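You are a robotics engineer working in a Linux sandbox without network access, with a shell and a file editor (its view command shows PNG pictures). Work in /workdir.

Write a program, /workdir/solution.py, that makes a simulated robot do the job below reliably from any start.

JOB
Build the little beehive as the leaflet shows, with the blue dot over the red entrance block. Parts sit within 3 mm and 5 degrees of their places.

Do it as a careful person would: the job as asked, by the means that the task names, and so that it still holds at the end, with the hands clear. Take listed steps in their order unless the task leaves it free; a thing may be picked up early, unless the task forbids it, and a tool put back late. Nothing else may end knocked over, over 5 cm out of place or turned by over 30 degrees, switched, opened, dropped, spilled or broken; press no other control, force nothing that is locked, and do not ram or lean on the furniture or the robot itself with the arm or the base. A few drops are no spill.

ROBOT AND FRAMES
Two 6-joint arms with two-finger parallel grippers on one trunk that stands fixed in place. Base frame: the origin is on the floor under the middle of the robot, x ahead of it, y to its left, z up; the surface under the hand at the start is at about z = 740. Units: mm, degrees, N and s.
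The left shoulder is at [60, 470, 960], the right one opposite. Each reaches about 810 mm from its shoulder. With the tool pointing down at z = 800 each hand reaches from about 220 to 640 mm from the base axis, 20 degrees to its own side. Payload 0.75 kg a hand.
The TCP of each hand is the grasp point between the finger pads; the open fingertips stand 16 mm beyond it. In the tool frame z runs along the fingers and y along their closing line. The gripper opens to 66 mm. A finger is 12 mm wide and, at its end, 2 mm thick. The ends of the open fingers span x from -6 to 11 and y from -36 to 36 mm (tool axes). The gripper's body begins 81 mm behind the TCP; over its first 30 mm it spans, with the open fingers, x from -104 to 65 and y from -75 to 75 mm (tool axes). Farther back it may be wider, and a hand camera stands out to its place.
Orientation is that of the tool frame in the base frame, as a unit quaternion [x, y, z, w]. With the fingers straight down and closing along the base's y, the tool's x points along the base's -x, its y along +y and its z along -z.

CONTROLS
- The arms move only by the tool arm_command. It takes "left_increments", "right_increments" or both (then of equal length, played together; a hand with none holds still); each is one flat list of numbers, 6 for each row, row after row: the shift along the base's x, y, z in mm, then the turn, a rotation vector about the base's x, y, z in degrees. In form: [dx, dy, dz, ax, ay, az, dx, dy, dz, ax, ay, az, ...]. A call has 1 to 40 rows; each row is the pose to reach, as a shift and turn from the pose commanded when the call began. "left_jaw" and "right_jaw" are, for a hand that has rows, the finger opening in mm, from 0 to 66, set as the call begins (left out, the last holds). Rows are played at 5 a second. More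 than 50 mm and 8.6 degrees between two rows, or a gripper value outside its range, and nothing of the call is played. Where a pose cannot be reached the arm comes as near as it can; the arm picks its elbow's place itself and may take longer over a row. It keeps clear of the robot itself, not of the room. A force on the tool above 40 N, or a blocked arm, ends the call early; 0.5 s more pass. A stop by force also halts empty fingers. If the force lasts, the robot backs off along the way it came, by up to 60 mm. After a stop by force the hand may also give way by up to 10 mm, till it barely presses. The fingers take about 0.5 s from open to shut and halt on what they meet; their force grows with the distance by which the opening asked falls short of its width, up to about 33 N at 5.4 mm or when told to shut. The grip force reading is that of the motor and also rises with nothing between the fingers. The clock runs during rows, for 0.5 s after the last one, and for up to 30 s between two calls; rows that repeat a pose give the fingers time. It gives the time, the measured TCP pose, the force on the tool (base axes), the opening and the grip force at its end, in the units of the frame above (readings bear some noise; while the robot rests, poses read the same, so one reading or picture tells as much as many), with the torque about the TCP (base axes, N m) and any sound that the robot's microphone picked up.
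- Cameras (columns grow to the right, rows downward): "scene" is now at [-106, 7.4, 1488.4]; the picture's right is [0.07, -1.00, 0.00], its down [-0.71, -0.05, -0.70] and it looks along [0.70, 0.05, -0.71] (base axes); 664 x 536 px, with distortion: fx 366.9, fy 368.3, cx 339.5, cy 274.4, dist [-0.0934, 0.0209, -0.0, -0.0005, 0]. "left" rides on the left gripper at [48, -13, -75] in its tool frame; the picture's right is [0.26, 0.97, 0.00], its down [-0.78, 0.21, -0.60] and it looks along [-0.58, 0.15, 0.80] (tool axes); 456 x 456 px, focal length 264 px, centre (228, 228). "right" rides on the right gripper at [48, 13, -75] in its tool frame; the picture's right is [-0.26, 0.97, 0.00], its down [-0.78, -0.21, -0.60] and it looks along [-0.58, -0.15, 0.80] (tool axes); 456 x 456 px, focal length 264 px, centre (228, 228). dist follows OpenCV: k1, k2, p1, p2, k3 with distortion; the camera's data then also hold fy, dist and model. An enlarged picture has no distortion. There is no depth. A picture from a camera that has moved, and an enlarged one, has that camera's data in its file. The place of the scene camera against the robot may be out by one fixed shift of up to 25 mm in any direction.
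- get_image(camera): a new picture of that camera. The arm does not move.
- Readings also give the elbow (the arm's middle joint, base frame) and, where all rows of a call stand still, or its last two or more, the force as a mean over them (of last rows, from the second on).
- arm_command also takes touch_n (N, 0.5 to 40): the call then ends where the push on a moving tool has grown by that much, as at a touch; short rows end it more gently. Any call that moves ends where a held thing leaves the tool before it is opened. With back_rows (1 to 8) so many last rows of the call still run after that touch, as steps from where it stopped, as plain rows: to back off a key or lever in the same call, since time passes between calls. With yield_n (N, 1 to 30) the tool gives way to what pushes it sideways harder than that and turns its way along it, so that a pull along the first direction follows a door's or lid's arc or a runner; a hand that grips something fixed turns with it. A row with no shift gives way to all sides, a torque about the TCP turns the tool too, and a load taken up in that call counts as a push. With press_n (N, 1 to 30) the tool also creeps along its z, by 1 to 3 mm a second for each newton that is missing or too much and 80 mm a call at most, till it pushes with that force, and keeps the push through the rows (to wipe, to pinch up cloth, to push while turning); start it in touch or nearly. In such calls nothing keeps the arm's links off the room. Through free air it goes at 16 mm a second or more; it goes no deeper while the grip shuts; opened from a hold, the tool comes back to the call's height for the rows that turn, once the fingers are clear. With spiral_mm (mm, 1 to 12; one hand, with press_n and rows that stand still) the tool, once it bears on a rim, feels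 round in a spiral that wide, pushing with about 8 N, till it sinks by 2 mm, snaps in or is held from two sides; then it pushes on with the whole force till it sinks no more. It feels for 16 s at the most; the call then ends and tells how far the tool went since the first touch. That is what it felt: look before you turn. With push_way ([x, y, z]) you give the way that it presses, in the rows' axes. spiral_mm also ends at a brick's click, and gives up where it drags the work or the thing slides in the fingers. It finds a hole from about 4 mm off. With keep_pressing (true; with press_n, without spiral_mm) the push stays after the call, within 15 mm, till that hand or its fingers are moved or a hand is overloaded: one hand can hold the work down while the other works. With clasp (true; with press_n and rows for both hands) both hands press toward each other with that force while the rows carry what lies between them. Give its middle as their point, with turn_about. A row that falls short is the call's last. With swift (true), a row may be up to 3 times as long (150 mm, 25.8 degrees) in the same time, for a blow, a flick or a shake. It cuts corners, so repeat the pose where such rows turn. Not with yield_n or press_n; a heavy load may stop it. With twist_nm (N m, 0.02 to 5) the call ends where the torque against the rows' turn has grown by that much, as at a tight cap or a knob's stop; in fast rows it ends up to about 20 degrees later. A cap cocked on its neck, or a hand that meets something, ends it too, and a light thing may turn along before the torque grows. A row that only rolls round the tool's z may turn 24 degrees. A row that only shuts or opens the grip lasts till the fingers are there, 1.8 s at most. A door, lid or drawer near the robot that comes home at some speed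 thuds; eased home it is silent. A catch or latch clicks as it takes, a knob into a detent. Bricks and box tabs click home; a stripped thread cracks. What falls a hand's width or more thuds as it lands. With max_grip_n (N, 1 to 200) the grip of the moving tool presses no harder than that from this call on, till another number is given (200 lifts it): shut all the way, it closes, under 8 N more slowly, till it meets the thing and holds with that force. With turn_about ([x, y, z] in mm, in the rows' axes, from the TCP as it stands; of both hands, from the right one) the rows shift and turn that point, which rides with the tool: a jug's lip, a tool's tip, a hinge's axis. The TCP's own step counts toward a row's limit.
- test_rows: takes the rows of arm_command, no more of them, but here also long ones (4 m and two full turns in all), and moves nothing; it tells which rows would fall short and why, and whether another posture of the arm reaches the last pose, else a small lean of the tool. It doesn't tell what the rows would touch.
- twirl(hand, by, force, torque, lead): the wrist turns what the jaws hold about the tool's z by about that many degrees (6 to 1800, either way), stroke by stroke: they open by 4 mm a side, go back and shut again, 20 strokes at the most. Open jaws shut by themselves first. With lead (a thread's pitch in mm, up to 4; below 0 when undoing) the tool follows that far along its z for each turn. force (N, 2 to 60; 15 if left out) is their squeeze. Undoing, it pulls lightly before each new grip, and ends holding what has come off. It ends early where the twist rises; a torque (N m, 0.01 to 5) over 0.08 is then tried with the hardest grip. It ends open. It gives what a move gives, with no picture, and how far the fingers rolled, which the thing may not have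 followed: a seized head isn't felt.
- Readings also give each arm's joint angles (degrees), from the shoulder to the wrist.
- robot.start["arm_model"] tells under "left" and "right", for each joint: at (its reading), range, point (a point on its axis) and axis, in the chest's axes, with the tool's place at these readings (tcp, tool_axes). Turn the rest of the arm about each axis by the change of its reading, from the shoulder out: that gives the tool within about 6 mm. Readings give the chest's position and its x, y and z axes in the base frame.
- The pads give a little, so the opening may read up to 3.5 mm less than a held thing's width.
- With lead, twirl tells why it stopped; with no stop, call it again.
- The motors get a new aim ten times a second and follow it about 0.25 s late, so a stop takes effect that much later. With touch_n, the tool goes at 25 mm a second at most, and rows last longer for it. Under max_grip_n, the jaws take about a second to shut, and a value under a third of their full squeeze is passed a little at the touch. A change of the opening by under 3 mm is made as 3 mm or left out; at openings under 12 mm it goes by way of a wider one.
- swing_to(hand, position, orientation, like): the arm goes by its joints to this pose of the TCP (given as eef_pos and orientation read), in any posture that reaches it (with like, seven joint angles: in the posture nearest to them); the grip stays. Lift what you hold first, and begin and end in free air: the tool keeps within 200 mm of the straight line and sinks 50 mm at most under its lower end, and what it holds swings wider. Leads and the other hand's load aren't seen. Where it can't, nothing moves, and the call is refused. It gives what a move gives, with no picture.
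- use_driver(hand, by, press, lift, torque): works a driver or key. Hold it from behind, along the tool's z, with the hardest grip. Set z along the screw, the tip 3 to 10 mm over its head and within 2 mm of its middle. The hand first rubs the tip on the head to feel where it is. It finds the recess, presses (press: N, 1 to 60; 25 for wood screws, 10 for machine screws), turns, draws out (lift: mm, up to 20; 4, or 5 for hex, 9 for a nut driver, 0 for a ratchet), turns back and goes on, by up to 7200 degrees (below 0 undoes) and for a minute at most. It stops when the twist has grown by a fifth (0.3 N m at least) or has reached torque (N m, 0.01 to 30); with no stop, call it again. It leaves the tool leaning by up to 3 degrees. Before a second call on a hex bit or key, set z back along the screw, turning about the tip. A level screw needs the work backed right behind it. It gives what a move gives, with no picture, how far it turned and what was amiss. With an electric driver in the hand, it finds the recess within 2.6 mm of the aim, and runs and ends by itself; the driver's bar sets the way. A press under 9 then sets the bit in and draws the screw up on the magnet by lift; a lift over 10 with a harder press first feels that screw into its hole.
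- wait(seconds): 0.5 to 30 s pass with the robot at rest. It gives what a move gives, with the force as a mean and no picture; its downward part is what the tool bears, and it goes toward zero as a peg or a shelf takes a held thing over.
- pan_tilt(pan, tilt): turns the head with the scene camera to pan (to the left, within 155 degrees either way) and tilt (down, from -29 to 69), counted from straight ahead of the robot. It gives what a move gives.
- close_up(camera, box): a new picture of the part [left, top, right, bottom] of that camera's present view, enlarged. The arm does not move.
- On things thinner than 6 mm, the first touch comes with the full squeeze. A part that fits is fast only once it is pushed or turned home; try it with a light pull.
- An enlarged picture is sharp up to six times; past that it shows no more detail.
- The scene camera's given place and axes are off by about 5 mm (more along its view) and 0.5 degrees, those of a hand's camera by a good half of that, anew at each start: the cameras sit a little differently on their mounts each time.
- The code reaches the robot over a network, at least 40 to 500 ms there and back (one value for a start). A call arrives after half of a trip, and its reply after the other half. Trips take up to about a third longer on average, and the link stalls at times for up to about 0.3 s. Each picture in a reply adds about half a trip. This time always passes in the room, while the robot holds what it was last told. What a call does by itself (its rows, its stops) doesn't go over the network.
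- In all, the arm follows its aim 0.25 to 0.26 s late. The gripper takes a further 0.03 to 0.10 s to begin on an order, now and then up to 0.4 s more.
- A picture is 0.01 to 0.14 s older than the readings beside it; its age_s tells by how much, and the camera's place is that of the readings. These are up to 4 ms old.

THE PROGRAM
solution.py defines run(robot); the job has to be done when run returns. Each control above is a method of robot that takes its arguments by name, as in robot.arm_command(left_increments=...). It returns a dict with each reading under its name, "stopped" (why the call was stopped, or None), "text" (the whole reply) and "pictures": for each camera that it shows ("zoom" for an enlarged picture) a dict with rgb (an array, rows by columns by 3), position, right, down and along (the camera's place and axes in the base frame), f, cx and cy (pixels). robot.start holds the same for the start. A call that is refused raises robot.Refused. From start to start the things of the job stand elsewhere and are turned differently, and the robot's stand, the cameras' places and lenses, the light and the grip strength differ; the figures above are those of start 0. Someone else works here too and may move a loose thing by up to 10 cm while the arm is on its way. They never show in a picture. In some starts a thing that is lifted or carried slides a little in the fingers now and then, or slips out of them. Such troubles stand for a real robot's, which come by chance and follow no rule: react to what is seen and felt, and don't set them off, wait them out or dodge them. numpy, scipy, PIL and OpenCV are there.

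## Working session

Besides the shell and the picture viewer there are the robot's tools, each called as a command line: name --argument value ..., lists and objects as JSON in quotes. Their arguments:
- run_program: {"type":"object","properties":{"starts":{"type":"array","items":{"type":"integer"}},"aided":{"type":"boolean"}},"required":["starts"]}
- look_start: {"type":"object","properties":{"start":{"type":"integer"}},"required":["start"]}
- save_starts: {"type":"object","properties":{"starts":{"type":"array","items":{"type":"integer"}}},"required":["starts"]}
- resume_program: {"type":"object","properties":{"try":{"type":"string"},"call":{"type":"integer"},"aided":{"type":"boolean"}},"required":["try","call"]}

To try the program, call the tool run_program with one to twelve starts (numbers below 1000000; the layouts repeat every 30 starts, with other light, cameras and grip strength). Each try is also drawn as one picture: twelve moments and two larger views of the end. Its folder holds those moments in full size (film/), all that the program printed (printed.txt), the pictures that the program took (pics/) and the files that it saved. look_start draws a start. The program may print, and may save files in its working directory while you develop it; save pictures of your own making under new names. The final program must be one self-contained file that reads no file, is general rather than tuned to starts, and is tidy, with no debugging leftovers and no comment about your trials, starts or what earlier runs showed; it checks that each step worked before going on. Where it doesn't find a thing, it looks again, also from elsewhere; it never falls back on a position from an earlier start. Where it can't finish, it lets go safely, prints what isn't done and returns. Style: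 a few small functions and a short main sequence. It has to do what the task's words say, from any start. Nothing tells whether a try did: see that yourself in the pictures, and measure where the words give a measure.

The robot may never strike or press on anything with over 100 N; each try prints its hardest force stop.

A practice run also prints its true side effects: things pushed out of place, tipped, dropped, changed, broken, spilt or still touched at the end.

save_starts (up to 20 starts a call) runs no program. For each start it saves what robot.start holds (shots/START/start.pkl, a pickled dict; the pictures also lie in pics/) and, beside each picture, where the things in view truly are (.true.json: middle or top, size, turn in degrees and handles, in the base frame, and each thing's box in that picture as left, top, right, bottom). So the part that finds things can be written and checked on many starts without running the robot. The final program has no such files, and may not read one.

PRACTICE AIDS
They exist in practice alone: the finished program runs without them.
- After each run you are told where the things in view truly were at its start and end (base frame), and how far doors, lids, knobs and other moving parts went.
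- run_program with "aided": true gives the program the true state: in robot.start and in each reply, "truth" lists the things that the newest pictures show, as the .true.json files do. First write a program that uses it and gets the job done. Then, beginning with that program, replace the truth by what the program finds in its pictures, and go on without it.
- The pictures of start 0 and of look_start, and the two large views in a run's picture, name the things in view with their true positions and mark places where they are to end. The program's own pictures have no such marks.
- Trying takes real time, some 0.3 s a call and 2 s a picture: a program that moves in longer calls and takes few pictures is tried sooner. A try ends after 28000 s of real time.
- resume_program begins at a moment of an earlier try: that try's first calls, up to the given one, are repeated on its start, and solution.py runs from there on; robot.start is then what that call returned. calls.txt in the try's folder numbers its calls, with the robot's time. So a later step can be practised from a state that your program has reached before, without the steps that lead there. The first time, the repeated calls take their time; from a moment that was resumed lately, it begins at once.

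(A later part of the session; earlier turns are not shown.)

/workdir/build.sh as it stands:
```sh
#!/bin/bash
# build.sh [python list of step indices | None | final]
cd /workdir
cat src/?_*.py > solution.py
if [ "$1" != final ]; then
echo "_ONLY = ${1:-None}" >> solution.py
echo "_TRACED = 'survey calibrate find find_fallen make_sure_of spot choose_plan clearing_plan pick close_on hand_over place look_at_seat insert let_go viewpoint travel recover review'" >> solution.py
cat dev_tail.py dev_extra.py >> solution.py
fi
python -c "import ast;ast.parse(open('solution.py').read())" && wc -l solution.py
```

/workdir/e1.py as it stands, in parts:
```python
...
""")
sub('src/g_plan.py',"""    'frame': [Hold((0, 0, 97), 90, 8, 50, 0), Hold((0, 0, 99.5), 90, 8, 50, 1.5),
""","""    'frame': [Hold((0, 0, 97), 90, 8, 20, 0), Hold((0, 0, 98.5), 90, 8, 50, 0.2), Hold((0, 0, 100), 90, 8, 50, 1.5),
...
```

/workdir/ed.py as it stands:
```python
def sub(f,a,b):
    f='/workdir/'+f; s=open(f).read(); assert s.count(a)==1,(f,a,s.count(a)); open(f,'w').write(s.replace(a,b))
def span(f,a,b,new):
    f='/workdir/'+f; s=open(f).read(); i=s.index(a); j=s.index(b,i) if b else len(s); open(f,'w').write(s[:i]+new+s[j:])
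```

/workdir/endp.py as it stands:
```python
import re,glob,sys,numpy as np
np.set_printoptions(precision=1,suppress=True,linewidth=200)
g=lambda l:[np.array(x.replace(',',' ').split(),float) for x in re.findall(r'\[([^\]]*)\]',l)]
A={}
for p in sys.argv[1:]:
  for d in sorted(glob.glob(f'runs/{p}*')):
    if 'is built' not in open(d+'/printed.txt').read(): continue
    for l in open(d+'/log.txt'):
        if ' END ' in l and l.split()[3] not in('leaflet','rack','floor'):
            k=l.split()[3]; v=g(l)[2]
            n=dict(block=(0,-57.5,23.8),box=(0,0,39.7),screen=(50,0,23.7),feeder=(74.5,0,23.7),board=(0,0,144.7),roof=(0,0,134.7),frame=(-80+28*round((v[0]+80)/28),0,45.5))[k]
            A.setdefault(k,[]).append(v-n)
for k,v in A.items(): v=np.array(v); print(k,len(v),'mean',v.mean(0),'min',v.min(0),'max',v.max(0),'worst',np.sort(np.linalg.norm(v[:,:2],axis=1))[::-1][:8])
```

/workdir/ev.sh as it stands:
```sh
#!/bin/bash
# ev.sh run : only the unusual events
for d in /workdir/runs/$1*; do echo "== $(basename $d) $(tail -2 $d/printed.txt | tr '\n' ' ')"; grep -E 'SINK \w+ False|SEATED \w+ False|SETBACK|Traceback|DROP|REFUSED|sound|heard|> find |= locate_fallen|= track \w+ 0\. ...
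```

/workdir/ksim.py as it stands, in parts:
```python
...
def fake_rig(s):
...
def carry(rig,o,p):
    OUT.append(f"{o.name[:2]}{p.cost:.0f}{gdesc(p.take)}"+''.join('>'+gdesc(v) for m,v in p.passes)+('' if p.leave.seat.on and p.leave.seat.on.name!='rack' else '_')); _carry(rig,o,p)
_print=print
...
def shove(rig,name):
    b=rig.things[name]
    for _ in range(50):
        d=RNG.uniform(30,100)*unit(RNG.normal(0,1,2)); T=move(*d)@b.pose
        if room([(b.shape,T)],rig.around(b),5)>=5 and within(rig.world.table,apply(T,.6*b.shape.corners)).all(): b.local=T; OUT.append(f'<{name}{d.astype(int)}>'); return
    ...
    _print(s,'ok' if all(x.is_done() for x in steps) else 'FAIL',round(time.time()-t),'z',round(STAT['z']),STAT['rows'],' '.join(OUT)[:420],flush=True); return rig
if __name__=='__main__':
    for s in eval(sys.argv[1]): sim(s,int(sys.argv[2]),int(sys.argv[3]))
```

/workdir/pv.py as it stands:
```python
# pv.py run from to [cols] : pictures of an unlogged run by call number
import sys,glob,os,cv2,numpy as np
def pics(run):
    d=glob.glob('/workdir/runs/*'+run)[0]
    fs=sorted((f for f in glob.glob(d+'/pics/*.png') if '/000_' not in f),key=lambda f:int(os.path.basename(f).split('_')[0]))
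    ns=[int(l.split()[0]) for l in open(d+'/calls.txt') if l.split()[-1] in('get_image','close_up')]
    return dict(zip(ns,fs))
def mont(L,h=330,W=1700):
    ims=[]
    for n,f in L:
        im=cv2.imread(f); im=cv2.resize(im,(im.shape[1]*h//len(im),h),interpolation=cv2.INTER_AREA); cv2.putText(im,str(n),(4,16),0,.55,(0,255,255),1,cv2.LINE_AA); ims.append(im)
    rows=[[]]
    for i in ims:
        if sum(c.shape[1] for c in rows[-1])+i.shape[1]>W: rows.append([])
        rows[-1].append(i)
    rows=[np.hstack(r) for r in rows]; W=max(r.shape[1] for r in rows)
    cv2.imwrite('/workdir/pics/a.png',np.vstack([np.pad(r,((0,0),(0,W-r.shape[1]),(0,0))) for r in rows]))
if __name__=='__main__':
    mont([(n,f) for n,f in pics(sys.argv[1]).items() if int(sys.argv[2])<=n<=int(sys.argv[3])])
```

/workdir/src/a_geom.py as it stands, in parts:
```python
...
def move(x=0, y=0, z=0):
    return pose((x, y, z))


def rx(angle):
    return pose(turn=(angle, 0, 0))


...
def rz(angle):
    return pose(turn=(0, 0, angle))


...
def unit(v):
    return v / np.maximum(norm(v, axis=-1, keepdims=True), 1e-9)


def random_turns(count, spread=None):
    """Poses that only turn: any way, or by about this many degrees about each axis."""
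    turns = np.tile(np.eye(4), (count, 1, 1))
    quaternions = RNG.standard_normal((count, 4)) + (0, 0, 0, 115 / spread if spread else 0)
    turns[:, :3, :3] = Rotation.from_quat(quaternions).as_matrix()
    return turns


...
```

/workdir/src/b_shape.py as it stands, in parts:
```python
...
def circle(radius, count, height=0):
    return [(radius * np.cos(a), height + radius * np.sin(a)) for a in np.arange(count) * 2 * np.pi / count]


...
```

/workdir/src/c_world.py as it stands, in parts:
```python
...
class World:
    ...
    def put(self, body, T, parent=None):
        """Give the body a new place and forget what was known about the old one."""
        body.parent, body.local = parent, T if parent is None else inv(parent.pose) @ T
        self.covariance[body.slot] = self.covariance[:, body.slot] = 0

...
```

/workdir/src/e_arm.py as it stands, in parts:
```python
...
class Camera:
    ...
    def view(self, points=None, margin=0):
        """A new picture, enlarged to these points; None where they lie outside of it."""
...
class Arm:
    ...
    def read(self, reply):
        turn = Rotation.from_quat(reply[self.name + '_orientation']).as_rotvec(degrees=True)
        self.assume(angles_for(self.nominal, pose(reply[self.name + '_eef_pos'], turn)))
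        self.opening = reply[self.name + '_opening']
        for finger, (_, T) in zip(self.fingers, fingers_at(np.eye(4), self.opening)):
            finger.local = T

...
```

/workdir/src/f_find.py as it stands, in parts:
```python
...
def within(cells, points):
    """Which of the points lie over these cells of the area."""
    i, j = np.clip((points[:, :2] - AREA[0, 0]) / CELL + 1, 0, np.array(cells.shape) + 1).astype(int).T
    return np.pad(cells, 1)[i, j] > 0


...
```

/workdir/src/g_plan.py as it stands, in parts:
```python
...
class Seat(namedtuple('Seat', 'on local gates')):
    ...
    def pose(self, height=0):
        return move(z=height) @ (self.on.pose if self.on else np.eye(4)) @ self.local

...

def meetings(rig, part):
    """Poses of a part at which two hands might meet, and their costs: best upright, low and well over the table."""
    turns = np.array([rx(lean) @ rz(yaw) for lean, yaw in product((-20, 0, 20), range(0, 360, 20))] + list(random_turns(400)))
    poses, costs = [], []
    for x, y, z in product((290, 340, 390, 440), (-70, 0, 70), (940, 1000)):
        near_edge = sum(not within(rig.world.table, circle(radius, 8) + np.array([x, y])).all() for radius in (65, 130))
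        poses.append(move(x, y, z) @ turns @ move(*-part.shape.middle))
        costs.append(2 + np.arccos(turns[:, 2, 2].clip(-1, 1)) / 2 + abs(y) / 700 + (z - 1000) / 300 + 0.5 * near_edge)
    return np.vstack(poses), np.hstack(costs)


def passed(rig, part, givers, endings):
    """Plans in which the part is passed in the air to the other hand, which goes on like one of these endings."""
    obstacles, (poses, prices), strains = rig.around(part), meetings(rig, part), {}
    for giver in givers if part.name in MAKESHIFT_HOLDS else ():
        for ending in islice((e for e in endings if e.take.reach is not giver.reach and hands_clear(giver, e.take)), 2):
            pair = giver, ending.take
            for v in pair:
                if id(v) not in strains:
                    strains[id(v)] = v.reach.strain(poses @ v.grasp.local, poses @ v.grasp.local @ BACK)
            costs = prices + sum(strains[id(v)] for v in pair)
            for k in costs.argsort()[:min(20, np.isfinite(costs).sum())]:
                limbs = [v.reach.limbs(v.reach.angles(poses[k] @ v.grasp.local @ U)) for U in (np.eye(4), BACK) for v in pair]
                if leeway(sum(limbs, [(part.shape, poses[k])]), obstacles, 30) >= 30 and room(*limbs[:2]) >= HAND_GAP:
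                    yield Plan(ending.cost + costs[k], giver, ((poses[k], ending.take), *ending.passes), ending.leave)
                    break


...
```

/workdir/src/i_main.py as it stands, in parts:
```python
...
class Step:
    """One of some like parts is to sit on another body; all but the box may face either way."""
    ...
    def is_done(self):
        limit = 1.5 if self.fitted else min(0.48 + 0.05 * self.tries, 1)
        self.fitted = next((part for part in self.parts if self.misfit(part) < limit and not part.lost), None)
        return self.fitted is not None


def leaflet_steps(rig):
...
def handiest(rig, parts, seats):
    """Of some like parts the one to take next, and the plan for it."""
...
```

View /workdir/pics/a.png

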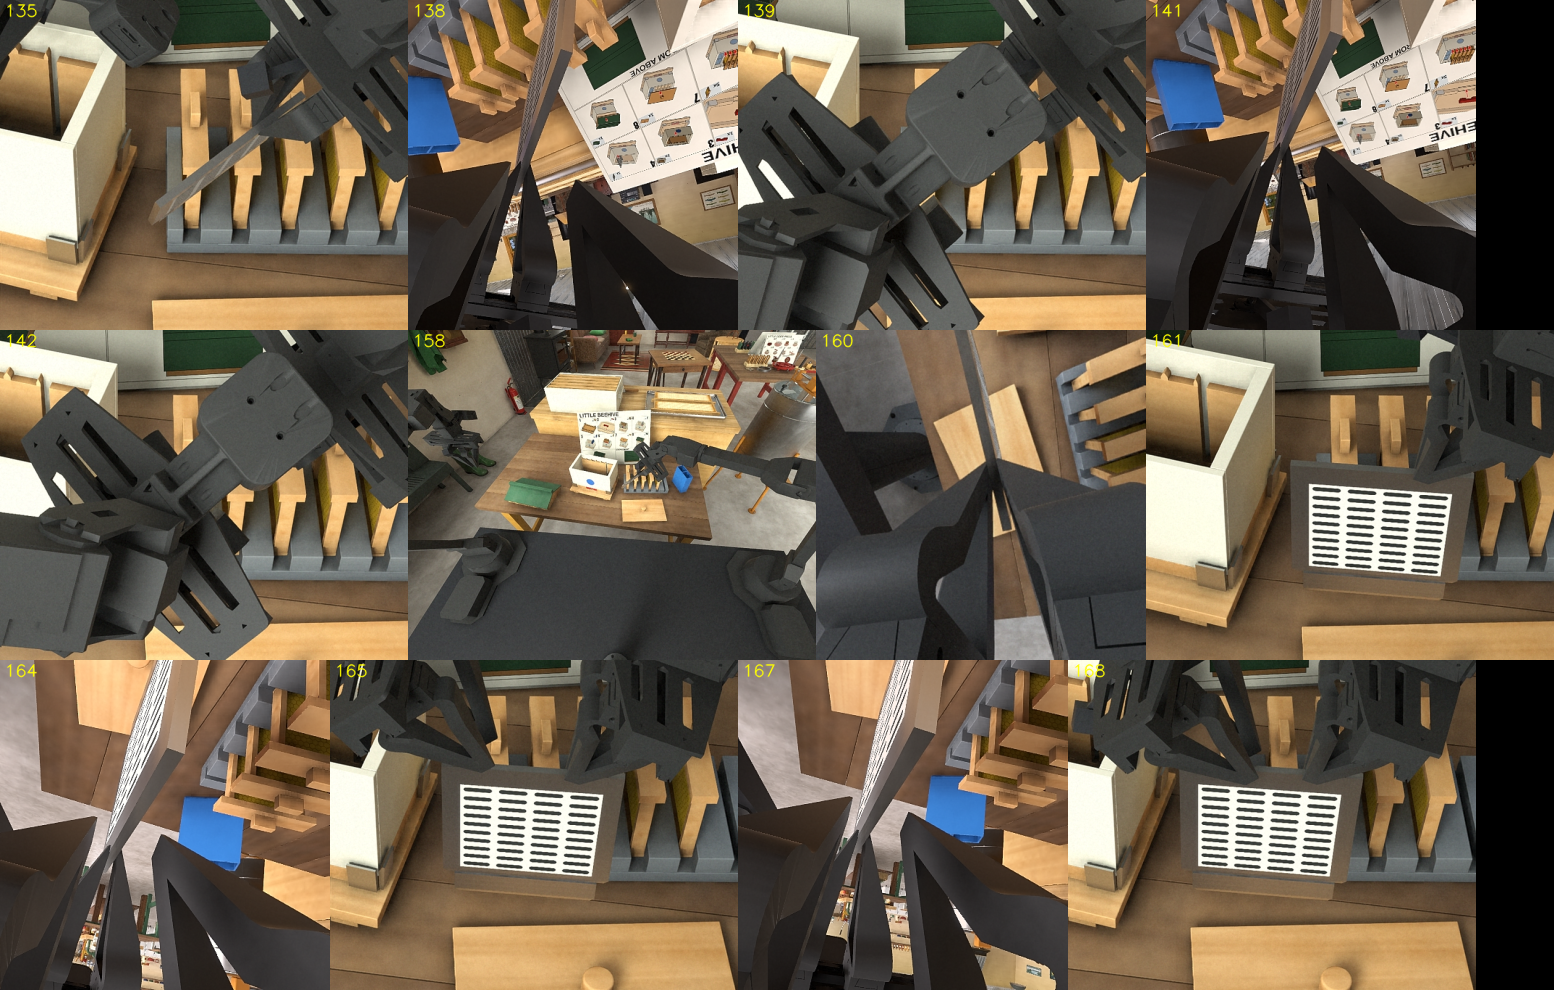

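```bash
cd /workdir && python - <<'EOF'
from ed import *
span('src/g_plan.py','def meetings','def passed','''def meetings(rig, part):
    """Poses of a part at which two hands might meet, and their costs: best upright, low, over the table and in plain view."""
    turns = np.array([rx(lean) @ rz(yaw) for lean, yaw in product((-20, 0, 20), range(0, 360, 20))] + list(random_turns(400)))
    tilts, areas = np.arccos(turns[:, 2, 2].clip(-1, 1)), unit(1 / (part.shape.high - part.shape.low))
    poses, costs = [], []
    for x, y, z in product((290, 340, 390, 440), (-70, 0, 70), (940, 1000)):
        near_edge = sum(not within(rig.world.table, circle(radius, 8) + np.array([x, y])).all() for radius in (65, 130))
        shown = np.abs(unit(rig.scene.body.pose[:3, 3] - (x, y, z)) @ turns[:, :3, :3]) @ areas
        poses.append(move(x, y, z) @ turns @ move(*-part.shape.middle))
        costs.append(np.maximum(2, 3.5 - 3 * shown) + tilts / 2 + abs(y) / 700 + (z - 1000) / 300 + 0.5 * near_edge)
    return np.vstack(poses), np.hstack(costs)


''')
EOF
cat > dev_redo.py <<'EOF'
_is_done = Step.is_done
def _idn(s):
    if s.tries == 1 and (s.parts[0].name != 'frame' or s.seats[0].local[0, 3] in (-80, -24)): return False
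    return _is_done(s)
Step.is_done = _idn
EOF
cp dev_redo.py dev_extra.py; ./build.sh None; (python ksim.py "[3,8,19]" 2 1 > o1.txt 2>&1 &) ; python ksim.py "[0,22,25]" 2 1 > o2.txt 2>&1; sleep 20; cat o1.txt o2.txt
```

```text
1931 solution.py
3 ok 108 z 1068 1533 <board[ 25 -82]> bl0l15 bo0l7 sc5r5>l5 fe5r4_ fe1l4 fr5r20>l8 fr5l8 fr4r20>l8 fr4r20>l8 fr4r20>l8 bo4r24_ bo1l24 ro1l18
8 ok 109 z 1090 1372 <roof[-7 65]> bl0l15 bo0l7 sc5r5>l5 fe5r4 fr6r20>l8 fr5r20>l8 fr5r20>l8 fr6r20>l8 fr8r20>l8 bo3r24 ro1l18
0 FAIL 55 z 0 0 <floor[ 22 -25]> **Setback: no hand can bring the block to its place. **Setback: no hand can bring the block to its place. **Setback: no hand can bring the block to its place. **Setback: no hand can bring the block to its place. **Setback: no hand can bring the block to its place. **Setback: no hand can bring the block to its place. **Setback: no hand can bring the block to its place. **Setback: no hand can bring the
22 ok 75 z 1073 1492 <block[-15 -43]> bl0l15 bo5l7_ bo0l7 sc5r5>l5 fe2r4 fr5r20>l8 fr5r20>l8 fr4r20>l8 fr4r20>l8 fr4r20>l8 bo4r24 ro1l18
25 ok 77 z 1111 1553 <feeder[42 43]> bl0l15 bo1l7 sc6r5>l5 fe3r4 fr5r20>l8 fr5r20>l8 fr4r20>l8 fr4r20>l8 fr4r20>l8 bo4l24 ro1l18
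```

```bash
cd /workdir && cat > kshove.py <<'EOF'
# kshove.py layouts seeds shoved step : can a plan be found after a shove?
src=open('ksim.py').read(); exec(src[:src.index("if __name__")])
for s in eval(sys.argv[1]):
    out=[]
    for seed in range(int(sys.argv[2])):
        RNG=np.random.default_rng([s,seed]); OUT.clear(); rig=fake_rig(s); steps=leaflet_steps(rig); k=int(sys.argv[4]); early=sys.argv[3]=='floor'
        if early: shove(rig,sys.argv[3])
        for i,st in enumerate(steps[:k]):
            p=st.parts[(i-4)%5 if len(st.parts)>1 else 0]; rig.world.put(p,st.seats[0].pose(),st.seats[0].on); st.is_done()
        if not early: shove(rig,sys.argv[3])
        try: o,p=handiest(rig,[p for p in steps[k].parts if all(p is not x.fitted for x in steps)],steps[k].seats); out.append(f'{o.name[:2]}{p.cost:.0f}')
        except Trouble: out.append(f'FAIL{seed}{OUT}')
    _print(s,*out,flush=True)
EOF
(timeout 560 python kshove.py "range(30)" 6 block 0 > o1.txt 2>&1 &) ; timeout 560 python kshove.py "range(30)" 6 floor 0 > o2.txt 2>&1; sleep 10; cat o1.txt o2.txt; grep -h -E 'track \w+ 0\.[0-3]' runs/01[3-7]*/log.txt | grep -o -E 'track \w+|TRUE d=\[[^]]*\]' | paste - - | head -30
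```

```text
0 FAIL0['<block[  9 -72]>'] bl5 FAIL2['<block[-24  64]>'] FAIL3['<block[ 21 -48]>'] FAIL4['<block[ 39 -87]>'] FAIL5['<block[ -4 -91]>']
1 bl7 bl2 bl0 bl0 bl1 bl1
2 bl1 bl1 bl0 bl0 bl1 bl0
3 bl0 bl0 bl0 bl0 bl0 bl0
4 bl0 bl1 bl0 bl1 bl1 bl0
5 bl0 bl0 bl0 bl0 bl0 bl1
6 bl6 bl0 bl0 bl2 bl4 bl1
7 bl0 bl0 bl0 bl0 bl0 bl0
8 bl0 bl1 bl0 bl0 bl0 bl1
9 bl1 bl0 bl0 bl0 bl0 bl0
10 bl2 bl1 bl2 bl1 bl2 bl2
11 bl0 bl1 bl1 bl1 bl1 bl1
12 bl2 bl3 bl0 bl1 bl3 bl1
13 bl1 bl0 bl3 bl1 bl0 bl1
14 bl1 bo0 bl1 bl1 bo0 bo0
15 bl8 bl8 bl9 bl8 bl8 bl8
16 bl0 bl0 bl1 bl0 bl2 bl0
17 bl0 bl0 bl0 bl0 bl0 bl0
18 bl2 FAIL1['<block[  5 -41]>'] FAIL2['<block[ 29 -18]>'] bl9 bl18 FAIL5['<block[-65 -25]>']
19 bl0 bl0 bl0 bl0 bl0 bl1
20 bl0 bl0 bl1 bl1 bl1 bl1
21 bl2 bl11 bo0 bo0 bl1 bl9
22 bl0 bl0 bl0 bl0 bl0 bl0
23 bl1 bl1 bl0 bl1 bl0 bl4
24 bl0 bl1 bl0 bl0 bl0 bl0
25 bl0 bl0 bl1 bl0 bl2 bl0
26 bl1 bl0 bl0 bl0 bl0 bl0
27 bl0 bl0 bl1 bl0 bl1 bl0
0 bl3 bl3 FAIL2['<floor[ 22 -25]>'] bl3 bl3 FAIL5['<floor[  9 -32]>']
1 bl1 bl0 bl2 bl2 bl2 bl2
2 bl0 bl0 bl1 bl0 bl0 bl0
3 bl0 bl0 bl0 bl0 bl0 bl0
4 bl1 bl0 bl1 bl1 bl0 bl1
5 bl1 bl1 bl1 bl1 bl1 bl0
6 bl2 bl2 bl5 bl2 bl2 bl2
7 bl0 bl0 bl0 bl0 bl1 bl1
8 bl0 bl0 bl0 bl0 bl0 bl0
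9 bl0 bl0 bl0 bl0 bl1 bl0
10 bl2 bl2 bl2 bl1 bl1 bl2
11 bl1 bl1 bl1 bl1 bl1 bl1
12 bl1 bl1 bl2 bl2 bl2 bl1
13 bl0 bl0 bl1 bl0 bl0 bl0
14 bl8 bl8 bl8 bl8 bl8 bl8
15 bl7 bl8 FAIL2['<floor[ 0 61]>'] bl8 bl7 bl8
16 bl0 bl0 bl0 bl0 bl0 bl0
17 bl0 bl0 bl0 bl0 bl0 bl0
18 bl10 bl11 FAIL2['<floor[ 29 -18]>'] bl11 bl14 bl11
19 bl3 bl7 bl6 bl1 bl3 bl2
20 bl1 bl1 bl1 bl1 bl1 bl1
21 bl5 bo0 bl5 bo0 bl5 bl11
22 bl1 bl0 bl1 bl0 bl1 bl0
23 bl1 bl0 bl0 bl2 bl1 bl1
24 bl0 bl2 bl1 bl0 bl0 bl0
25 bl0 bl1 bl0 bl1 bl1 bl1
26 bl1 bl1 bl1 bl0 bl1 bl1
27 bl0 bl1 bl0 bl0 bl0 bl0
28 bl0 bl0 bl0 bl0 bl1 bl0
29 bl1 bl2 bl1 bl1 bl1 bl2
track floor	TRUE d=[58.7  9.9 -6. ]
track box	TRUE d=[42.9 35.2 -0. ]
track floor	TRUE d=[ 26.5 -13.9  -5.9]
track floor	TRUE d=[ 26.1 -14.4  -5.9]
track floor	TRUE d=[ 26.2 -14.4  -5.9]
track floor	TRUE d=[ 24.8 -13.5  -6. ]
track floor	TRUE d=[ 22.9 -13.6  -6. ]
track floor	TRUE d=[ 21.6 -13.4  -6. ]
track box	TRUE d=[ 87.2 -20.5  -0. ]
track box	TRUE d=[-40.3 -59.9  -0. ]
track block	TRUE d=[  5.5 -72.5   0.4]
```

run_program --starts '[153,150,135,83,80,85]' --aided true

```text
start 153: the program ran to its end; ended at 2235 s after 868 calls; force stops 0; side effects: none; picture: runs/020_start153/film.png
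truly, at the start (base frame, mm): hive floor middle [531.0, 180.0, 766.0], turned -102.0 degrees; entrance block middle [365.0, 168.0, 748.0], turned 120.0 degrees; hive box middle [629.0, 487.0, 795.0], turned -99.0 degrees; queen screen middle [565.0, -203.0, 813.0], turned -86.0 degrees; bee feeder middle [563.0, -291.0, 797.0], turned -68.0 degrees; comb frame middle [551.0, 1.0, 803.0], turned -86.0 degrees; comb frame middle [554.0, -39.0, 803.0], turned -86.0 degrees; comb frame middle [557.0, -79.0, 803.0], turned -86.0 degrees; comb frame middle [559.0, -119.0, 803.0], turned -86.0 degrees; comb frame middle [562.0, -159.0, 803.0], turned -86.0 degrees; cover board middle [379.0, -88.0, 754.0], turned -84.0 degrees; hive roof middle [433.0, 498.0, 778.0], turned -99.0 degrees; comb rack middle [558.0, -99.0, 755.0], turned -86.0 degrees
truly, at the end (base frame, mm): hive floor middle [527.0, 182.0, 766.0], turned -102.0 degrees; entrance block middle [481.0, 191.0, 772.0], turned -103.0 degrees; hive box middle [537.0, 179.0, 835.0], turned -102.0 degrees; comb frame middle [554.0, 258.0, 837.0], turned 78.0 degrees; cover board middle [537.0, 180.0, 899.0], turned -102.0 degrees; hive roof middle [538.0, 179.0, 913.0], turned -102.0 degrees
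The hive is built.
calls 868 time 2234.3 cpu 309

start 150: the program ran to its end; ended at 1830 s after 902 calls; force stops 0; side effects: none; picture: runs/020_start150/film.png
truly, at the start (base frame, mm): hive floor middle [481.0, 82.0, 766.0], turned -92.0 degrees; entrance block middle [620.0, 116.0, 748.0], turned 123.0 degrees; hive box middle [585.0, 387.0, 795.0], turned -92.0 degrees; queen screen middle [562.0, -317.0, 813.0], turned -98.0 degrees; bee feeder middle [433.0, -406.0, 797.0], turned -73.0 degrees; comb frame middle [592.0, -115.0, 803.0], turned -98.0 degrees; comb frame middle [586.0, -155.0, 803.0], turned -98.0 degrees; comb frame middle [580.0, -194.0, 803.0], turned -98.0 degrees; comb frame middle [574.0, -234.0, 803.0], turned -98.0 degrees; comb frame middle [568.0, -273.0, 803.0], turned -98.0 degrees; cover board middle [406.0, -189.0, 754.0], turned -87.0 degrees; hive roof middle [396.0, 354.0, 778.0], turned -97.0 degrees; comb rack middle [577.0, -214.0, 755.0], turned -98.0 degrees
truly, at the end (base frame, mm): hive floor middle [478.0, 83.0, 766.0], turned -92.0 degrees; entrance block middle [431.0, 85.0, 772.0], turned 88.0 degrees; hive box middle [487.0, 83.0, 835.0], turned -92.0 degrees; cover board middle [487.0, 82.0, 899.0], turned -92.0 degrees; hive roof middle [488.0, 83.0, 913.0], turned 88.0 degrees
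The hive is built.
calls 902 time 1830.3 cpu 321

start 135: the program ran to its end; ended at 1735 s after 792 calls; force stops 0; side effects: none; picture: runs/020_start135/film.png
truly, at the start (base frame, mm): hive floor middle [379.0, 179.0, 766.0], turned 170.0 degrees; hive box middle [477.0, 443.0, 795.0], turned -87.0 degrees; queen screen middle [541.0, -223.0, 813.0], turned -84.0 degrees; bee feeder middle [265.0, -182.0, 797.0], turned -178.0 degrees; comb frame middle [519.0, -20.0, 803.0], turned -84.0 degrees; comb frame middle [523.0, -60.0, 803.0], turned -84.0 degrees; comb frame middle [527.0, -100.0, 803.0], turned -84.0 degrees; comb frame middle [532.0, -139.0, 803.0], turned -84.0 degrees; comb frame middle [536.0, -179.0, 803.0], turned -84.0 degrees; cover board middle [377.0, -93.0, 754.0], turned -89.0 degrees; hive roof middle [290.0, 471.0, 778.0], turned 84.0 degrees; comb rack middle [529.0, -119.0, 755.0], turned -84.0 degrees; beehive leaflet middle [712.0, 241.0, 873.0], turned -90.0 degrees
truly, at the end (base frame, mm): hive floor middle [379.0, 179.0, 766.0], turned 170.0 degrees; hive box middle [377.0, 169.0, 835.0], turned 170.0 degrees; comb frame middle [455.0, 154.0, 837.0], turned -10.0 degrees; cover board middle [377.0, 169.0, 899.0], turned -10.0 degrees; hive roof middle [378.0, 168.0, 913.0], turned 170.0 degrees
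The hive is built.
calls 792 time 1735.2 cpu 334

start 83: the program ran to its end; ended at 1765 s after 847 calls; force stops 0; side effects: none; picture: runs/020_start83/film.png
truly, at the start (base frame, mm): hive floor middle [460.0, 98.0, 766.0], turned -4.0 degrees; entrance block middle [297.0, 153.0, 748.0], turned 81.0 degrees; hive box middle [500.0, 373.0, 795.0], turned -89.0 degrees; queen screen middle [511.0, -271.0, 813.0], turned -94.0 degrees; bee feeder middle [340.0, -323.0, 797.0], turned -75.0 degrees; comb frame middle [524.0, -68.0, 803.0], turned -94.0 degrees; comb frame middle [521.0, -108.0, 803.0], turned -94.0 degrees; comb frame middle [519.0, -147.0, 803.0], turned -94.0 degrees; comb frame middle [516.0, -187.0, 803.0], turned -94.0 degrees; comb frame middle [514.0, -227.0, 803.0], turned -94.0 degrees; cover board middle [333.0, -139.0, 754.0], turned -91.0 degrees; hive roof middle [313.0, 408.0, 778.0], turned -92.0 degrees; comb rack middle [518.0, -167.0, 755.0], turned -94.0 degrees; beehive leaflet middle [757.0, 85.0, 873.0], turned -95.0 degrees
truly, at the end (base frame, mm): hive floor middle [459.0, 98.0, 766.0], turned -4.0 degrees; entrance block middle [456.0, 51.0, 772.0], turned -4.0 degrees; hive box middle [459.0, 108.0, 835.0], turned -4.0 degrees; comb frame middle [491.0, 107.0, 837.0], turned -3.0 degrees; comb frame middle [408.0, 112.0, 837.0], turned -3.0 degrees; cover board middle [459.0, 107.0, 899.0], turned -4.0 degrees; hive roof middle [460.0, 107.0, 913.0], turned 176.0 degrees
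The hive is built.
calls 847 time 1765.0 cpu 345

start 80: the program ran to its end; ended at 1608 s after 725 calls; force stops 0; side effects: none; picture: runs/020_start80/film.png
truly, at the start (base frame, mm): hive floor middle [423.0, 206.0, 766.0], turned -91.0 degrees; entrance block middle [273.0, 204.0, 748.0], turned 56.0 degrees; hive box middle [549.0, 538.0, 795.0], turned -92.0 degrees; queen screen middle [454.0, -159.0, 813.0], turned -115.0 degrees; bee feeder middle [427.0, -264.0, 797.0], turned 100.0 degrees; comb frame middle [540.0, 26.0, 803.0], turned -115.0 degrees; comb frame middle [523.0, -11.0, 803.0], turned -115.0 degrees; comb frame middle [506.0, -47.0, 803.0], turned -115.0 degrees; comb frame middle [489.0, -83.0, 803.0], turned -115.0 degrees; comb frame middle [472.0, -119.0, 803.0], turned -115.0 degrees; cover board middle [302.0, -38.0, 754.0], turned -97.0 degrees; hive roof middle [351.0, 506.0, 778.0], turned -84.0 degrees; comb rack middle [498.0, -65.0, 755.0], turned -115.0 degrees; beehive leaflet middle [751.0, 295.0, 873.0], turned -84.0 degrees
truly, at the end (base frame, mm): hive floor middle [420.0, 207.0, 766.0], turned -91.0 degrees; entrance block middle [373.0, 209.0, 772.0], turned -91.0 degrees; hive box middle [432.0, 208.0, 835.0], turned -91.0 degrees; comb frame middle [433.0, 288.0, 837.0], turned -91.0 degrees; cover board middle [432.0, 208.0, 899.0], turned -91.0 degrees; hive roof middle [432.0, 208.0, 913.0], turned -91.0 degrees
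The hive is built.
calls 725 time 1607.7 cpu 303

start 85: the program ran to its end; ended at 1856 s after 976 calls; force stops 0; side effects: none; picture: runs/020_start85/film.png
truly, at the start (base frame, mm): hive floor middle [506.0, 74.0, 766.0], turned -97.0 degrees; entrance block middle [363.0, 96.0, 748.0], turned -96.0 degrees; hive box middle [675.0, 398.0, 795.0], turned -98.0 degrees; queen screen middle [519.0, -294.0, 813.0], turned -97.0 degrees; bee feeder middle [347.0, -363.0, 797.0], turned -78.0 degrees; comb frame middle [545.0, -92.0, 803.0], turned -97.0 degrees; comb frame middle [540.0, -132.0, 803.0], turned -97.0 degrees; comb frame middle [535.0, -171.0, 803.0], turned -97.0 degrees; comb frame middle [530.0, -211.0, 803.0], turned -97.0 degrees; comb frame middle [525.0, -251.0, 803.0], turned -97.0 degrees; cover board middle [379.0, -156.0, 754.0], turned -96.0 degrees; hive roof middle [454.0, 353.0, 778.0], turned 80.0 degrees; comb rack middle [532.0, -191.0, 755.0], turned -97.0 degrees
truly, at the end (base frame, mm): hive floor middle [502.0, 74.0, 766.0], turned -97.0 degrees; entrance block middle [455.0, 80.0, 772.0], turned -97.0 degrees; hive box middle [512.0, 73.0, 835.0], turned -97.0 degrees; comb frame middle [523.0, 153.0, 837.0], turned 83.0 degrees; cover board middle [513.0, 73.0, 899.0], turned -97.0 degrees; hive roof middle [514.0, 74.0, 913.0], turned 83.0 degrees
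The hive is built.
calls 976 time 1856.3 cpu 340
```

```bash
cd /workdir && ls && ls src && wc -l src/* && ./ev.sh 020 200 80
```

```text
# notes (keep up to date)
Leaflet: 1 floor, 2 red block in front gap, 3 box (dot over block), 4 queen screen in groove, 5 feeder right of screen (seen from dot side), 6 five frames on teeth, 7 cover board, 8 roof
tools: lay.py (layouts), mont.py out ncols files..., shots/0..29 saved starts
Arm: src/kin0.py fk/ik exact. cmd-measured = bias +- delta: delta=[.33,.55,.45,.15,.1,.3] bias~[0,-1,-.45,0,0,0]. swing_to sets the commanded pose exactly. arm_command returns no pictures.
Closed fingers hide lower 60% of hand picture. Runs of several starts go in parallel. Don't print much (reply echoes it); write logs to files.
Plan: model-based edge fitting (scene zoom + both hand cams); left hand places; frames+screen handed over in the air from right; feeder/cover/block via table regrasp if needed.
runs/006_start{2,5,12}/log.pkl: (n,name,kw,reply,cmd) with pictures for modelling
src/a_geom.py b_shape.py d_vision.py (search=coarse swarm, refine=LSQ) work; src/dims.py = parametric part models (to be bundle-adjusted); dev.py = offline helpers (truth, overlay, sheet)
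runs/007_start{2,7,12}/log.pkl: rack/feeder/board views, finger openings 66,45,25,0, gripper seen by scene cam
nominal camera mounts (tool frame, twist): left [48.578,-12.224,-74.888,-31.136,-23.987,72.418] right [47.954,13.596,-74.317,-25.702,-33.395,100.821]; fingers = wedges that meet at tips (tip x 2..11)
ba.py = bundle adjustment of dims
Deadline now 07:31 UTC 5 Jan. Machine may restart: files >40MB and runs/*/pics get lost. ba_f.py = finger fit
ba.py
ba_cams.pkl
ba_models.py
big.py
build.sh
col.py
dev.py
dev_drops.py
dev_extra.py
dev_redo.py
dev_tail.py
dv.py
e1.py
ed.py
endp.py
ev.sh
fr.py
fr2.py
fr3.py
fr4.py
kin1.pkl
kshove.py
ksim.py
lay.py
lg.sh
mont.py
o1.txt
o2.txt
old
ov.py
pics
prof.out
pv.py
rp.py
runs
seat.py
shots
solution.py
src
start0
t1.py
t2.py
t3.py
tables.pkl
tcal.py
tconv.py
tfind.py
tfing.py
tl.py
tplan.py
tru.py
ttab.py
undef.py
v1.py
why.py
a_geom.py
b_shape.py
c_world.py
d_vision.py
e_arm.py
f_find.py
g_plan.py
h_skill.py
i_main.py
  107 src/a_geom.py
  185 src/b_shape.py
   82 src/c_world.py
  215 src/d_vision.py
  179 src/e_arm.py
  195 src/f_find.py
  311 src/g_plan.py
  415 src/h_skill.py
   91 src/i_main.py
 1780 total
== 020_start135 The hive is built. calls 792 time 1735.2 cpu 334 
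 33 131 > find block
== 020_start150 The hive is built. calls 902 time 1830.3 cpu 321 
== 020_start153 The hive is built. calls 868 time 2234.3 cpu 309 
== 020_start80 The hive is built. calls 725 time 1607.7 cpu 303 
 674 1486 = track roof 0.04 [0.06, 0.03] [367.1 525.2 739.8] [-0.1 -0. 95.4] d [0. 0. 0. -0. -0. -0.] TRUE d=[56.9 6.8 0.2] yaw -83.0 tilt 0 z [740.0, 816.0]
 674 1486 SETBACK Setback: the roof is not where it was.
 681 1507 > find roof
== 020_start83 The hive is built. calls 847 time 1765.0 cpu 345 
 106 237 = track box 0.06 [0.09, 0.05] [488.7 368.2 740.1] [-0. 0.1 -88.9] d [0. 0. 0. 0. 0. -0.] TRUE d=[95.5 40.9 -0.1] yaw -90.0 tilt 0 z [740.0, 850.0]
 106 237 SETBACK Setback: the box is not where it was.
 114 260 > find box
 201 441 SINK screen False [0. 0.] from [1.1 0.6 112.9 0.2 -0.1 -0.1] to [6.8 -4. 86.4 -1.4 -1. 0.8]
 552 1165 SETBACK Setback: the right arm cannot go straight there.
== 020_start85 The hive is built. calls 976 time 1856.3 cpu 340 
 339 606 SEATED feeder False [-2.4 1.3 0. 0.3 -0.1 -0.3] TRUE d=[-14.6 -17.7 -0.] yaw 83.0 tilt 0 z [764.0, 878.0]
 905 1751 SINK roof False [0. 0.] from [-0.3 0.5 24.7 0.1 -0.1 -0.2] to [-0.9 -1.1 18.1 -0.3 0.2 0.1]
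 948 1809 SINK roof False [0. 0.] from [0.5 0.7 25.2 0.2 -0. 0.] to [-0.4 -0.8 18.9 -0.1 0.3 0.3]
```

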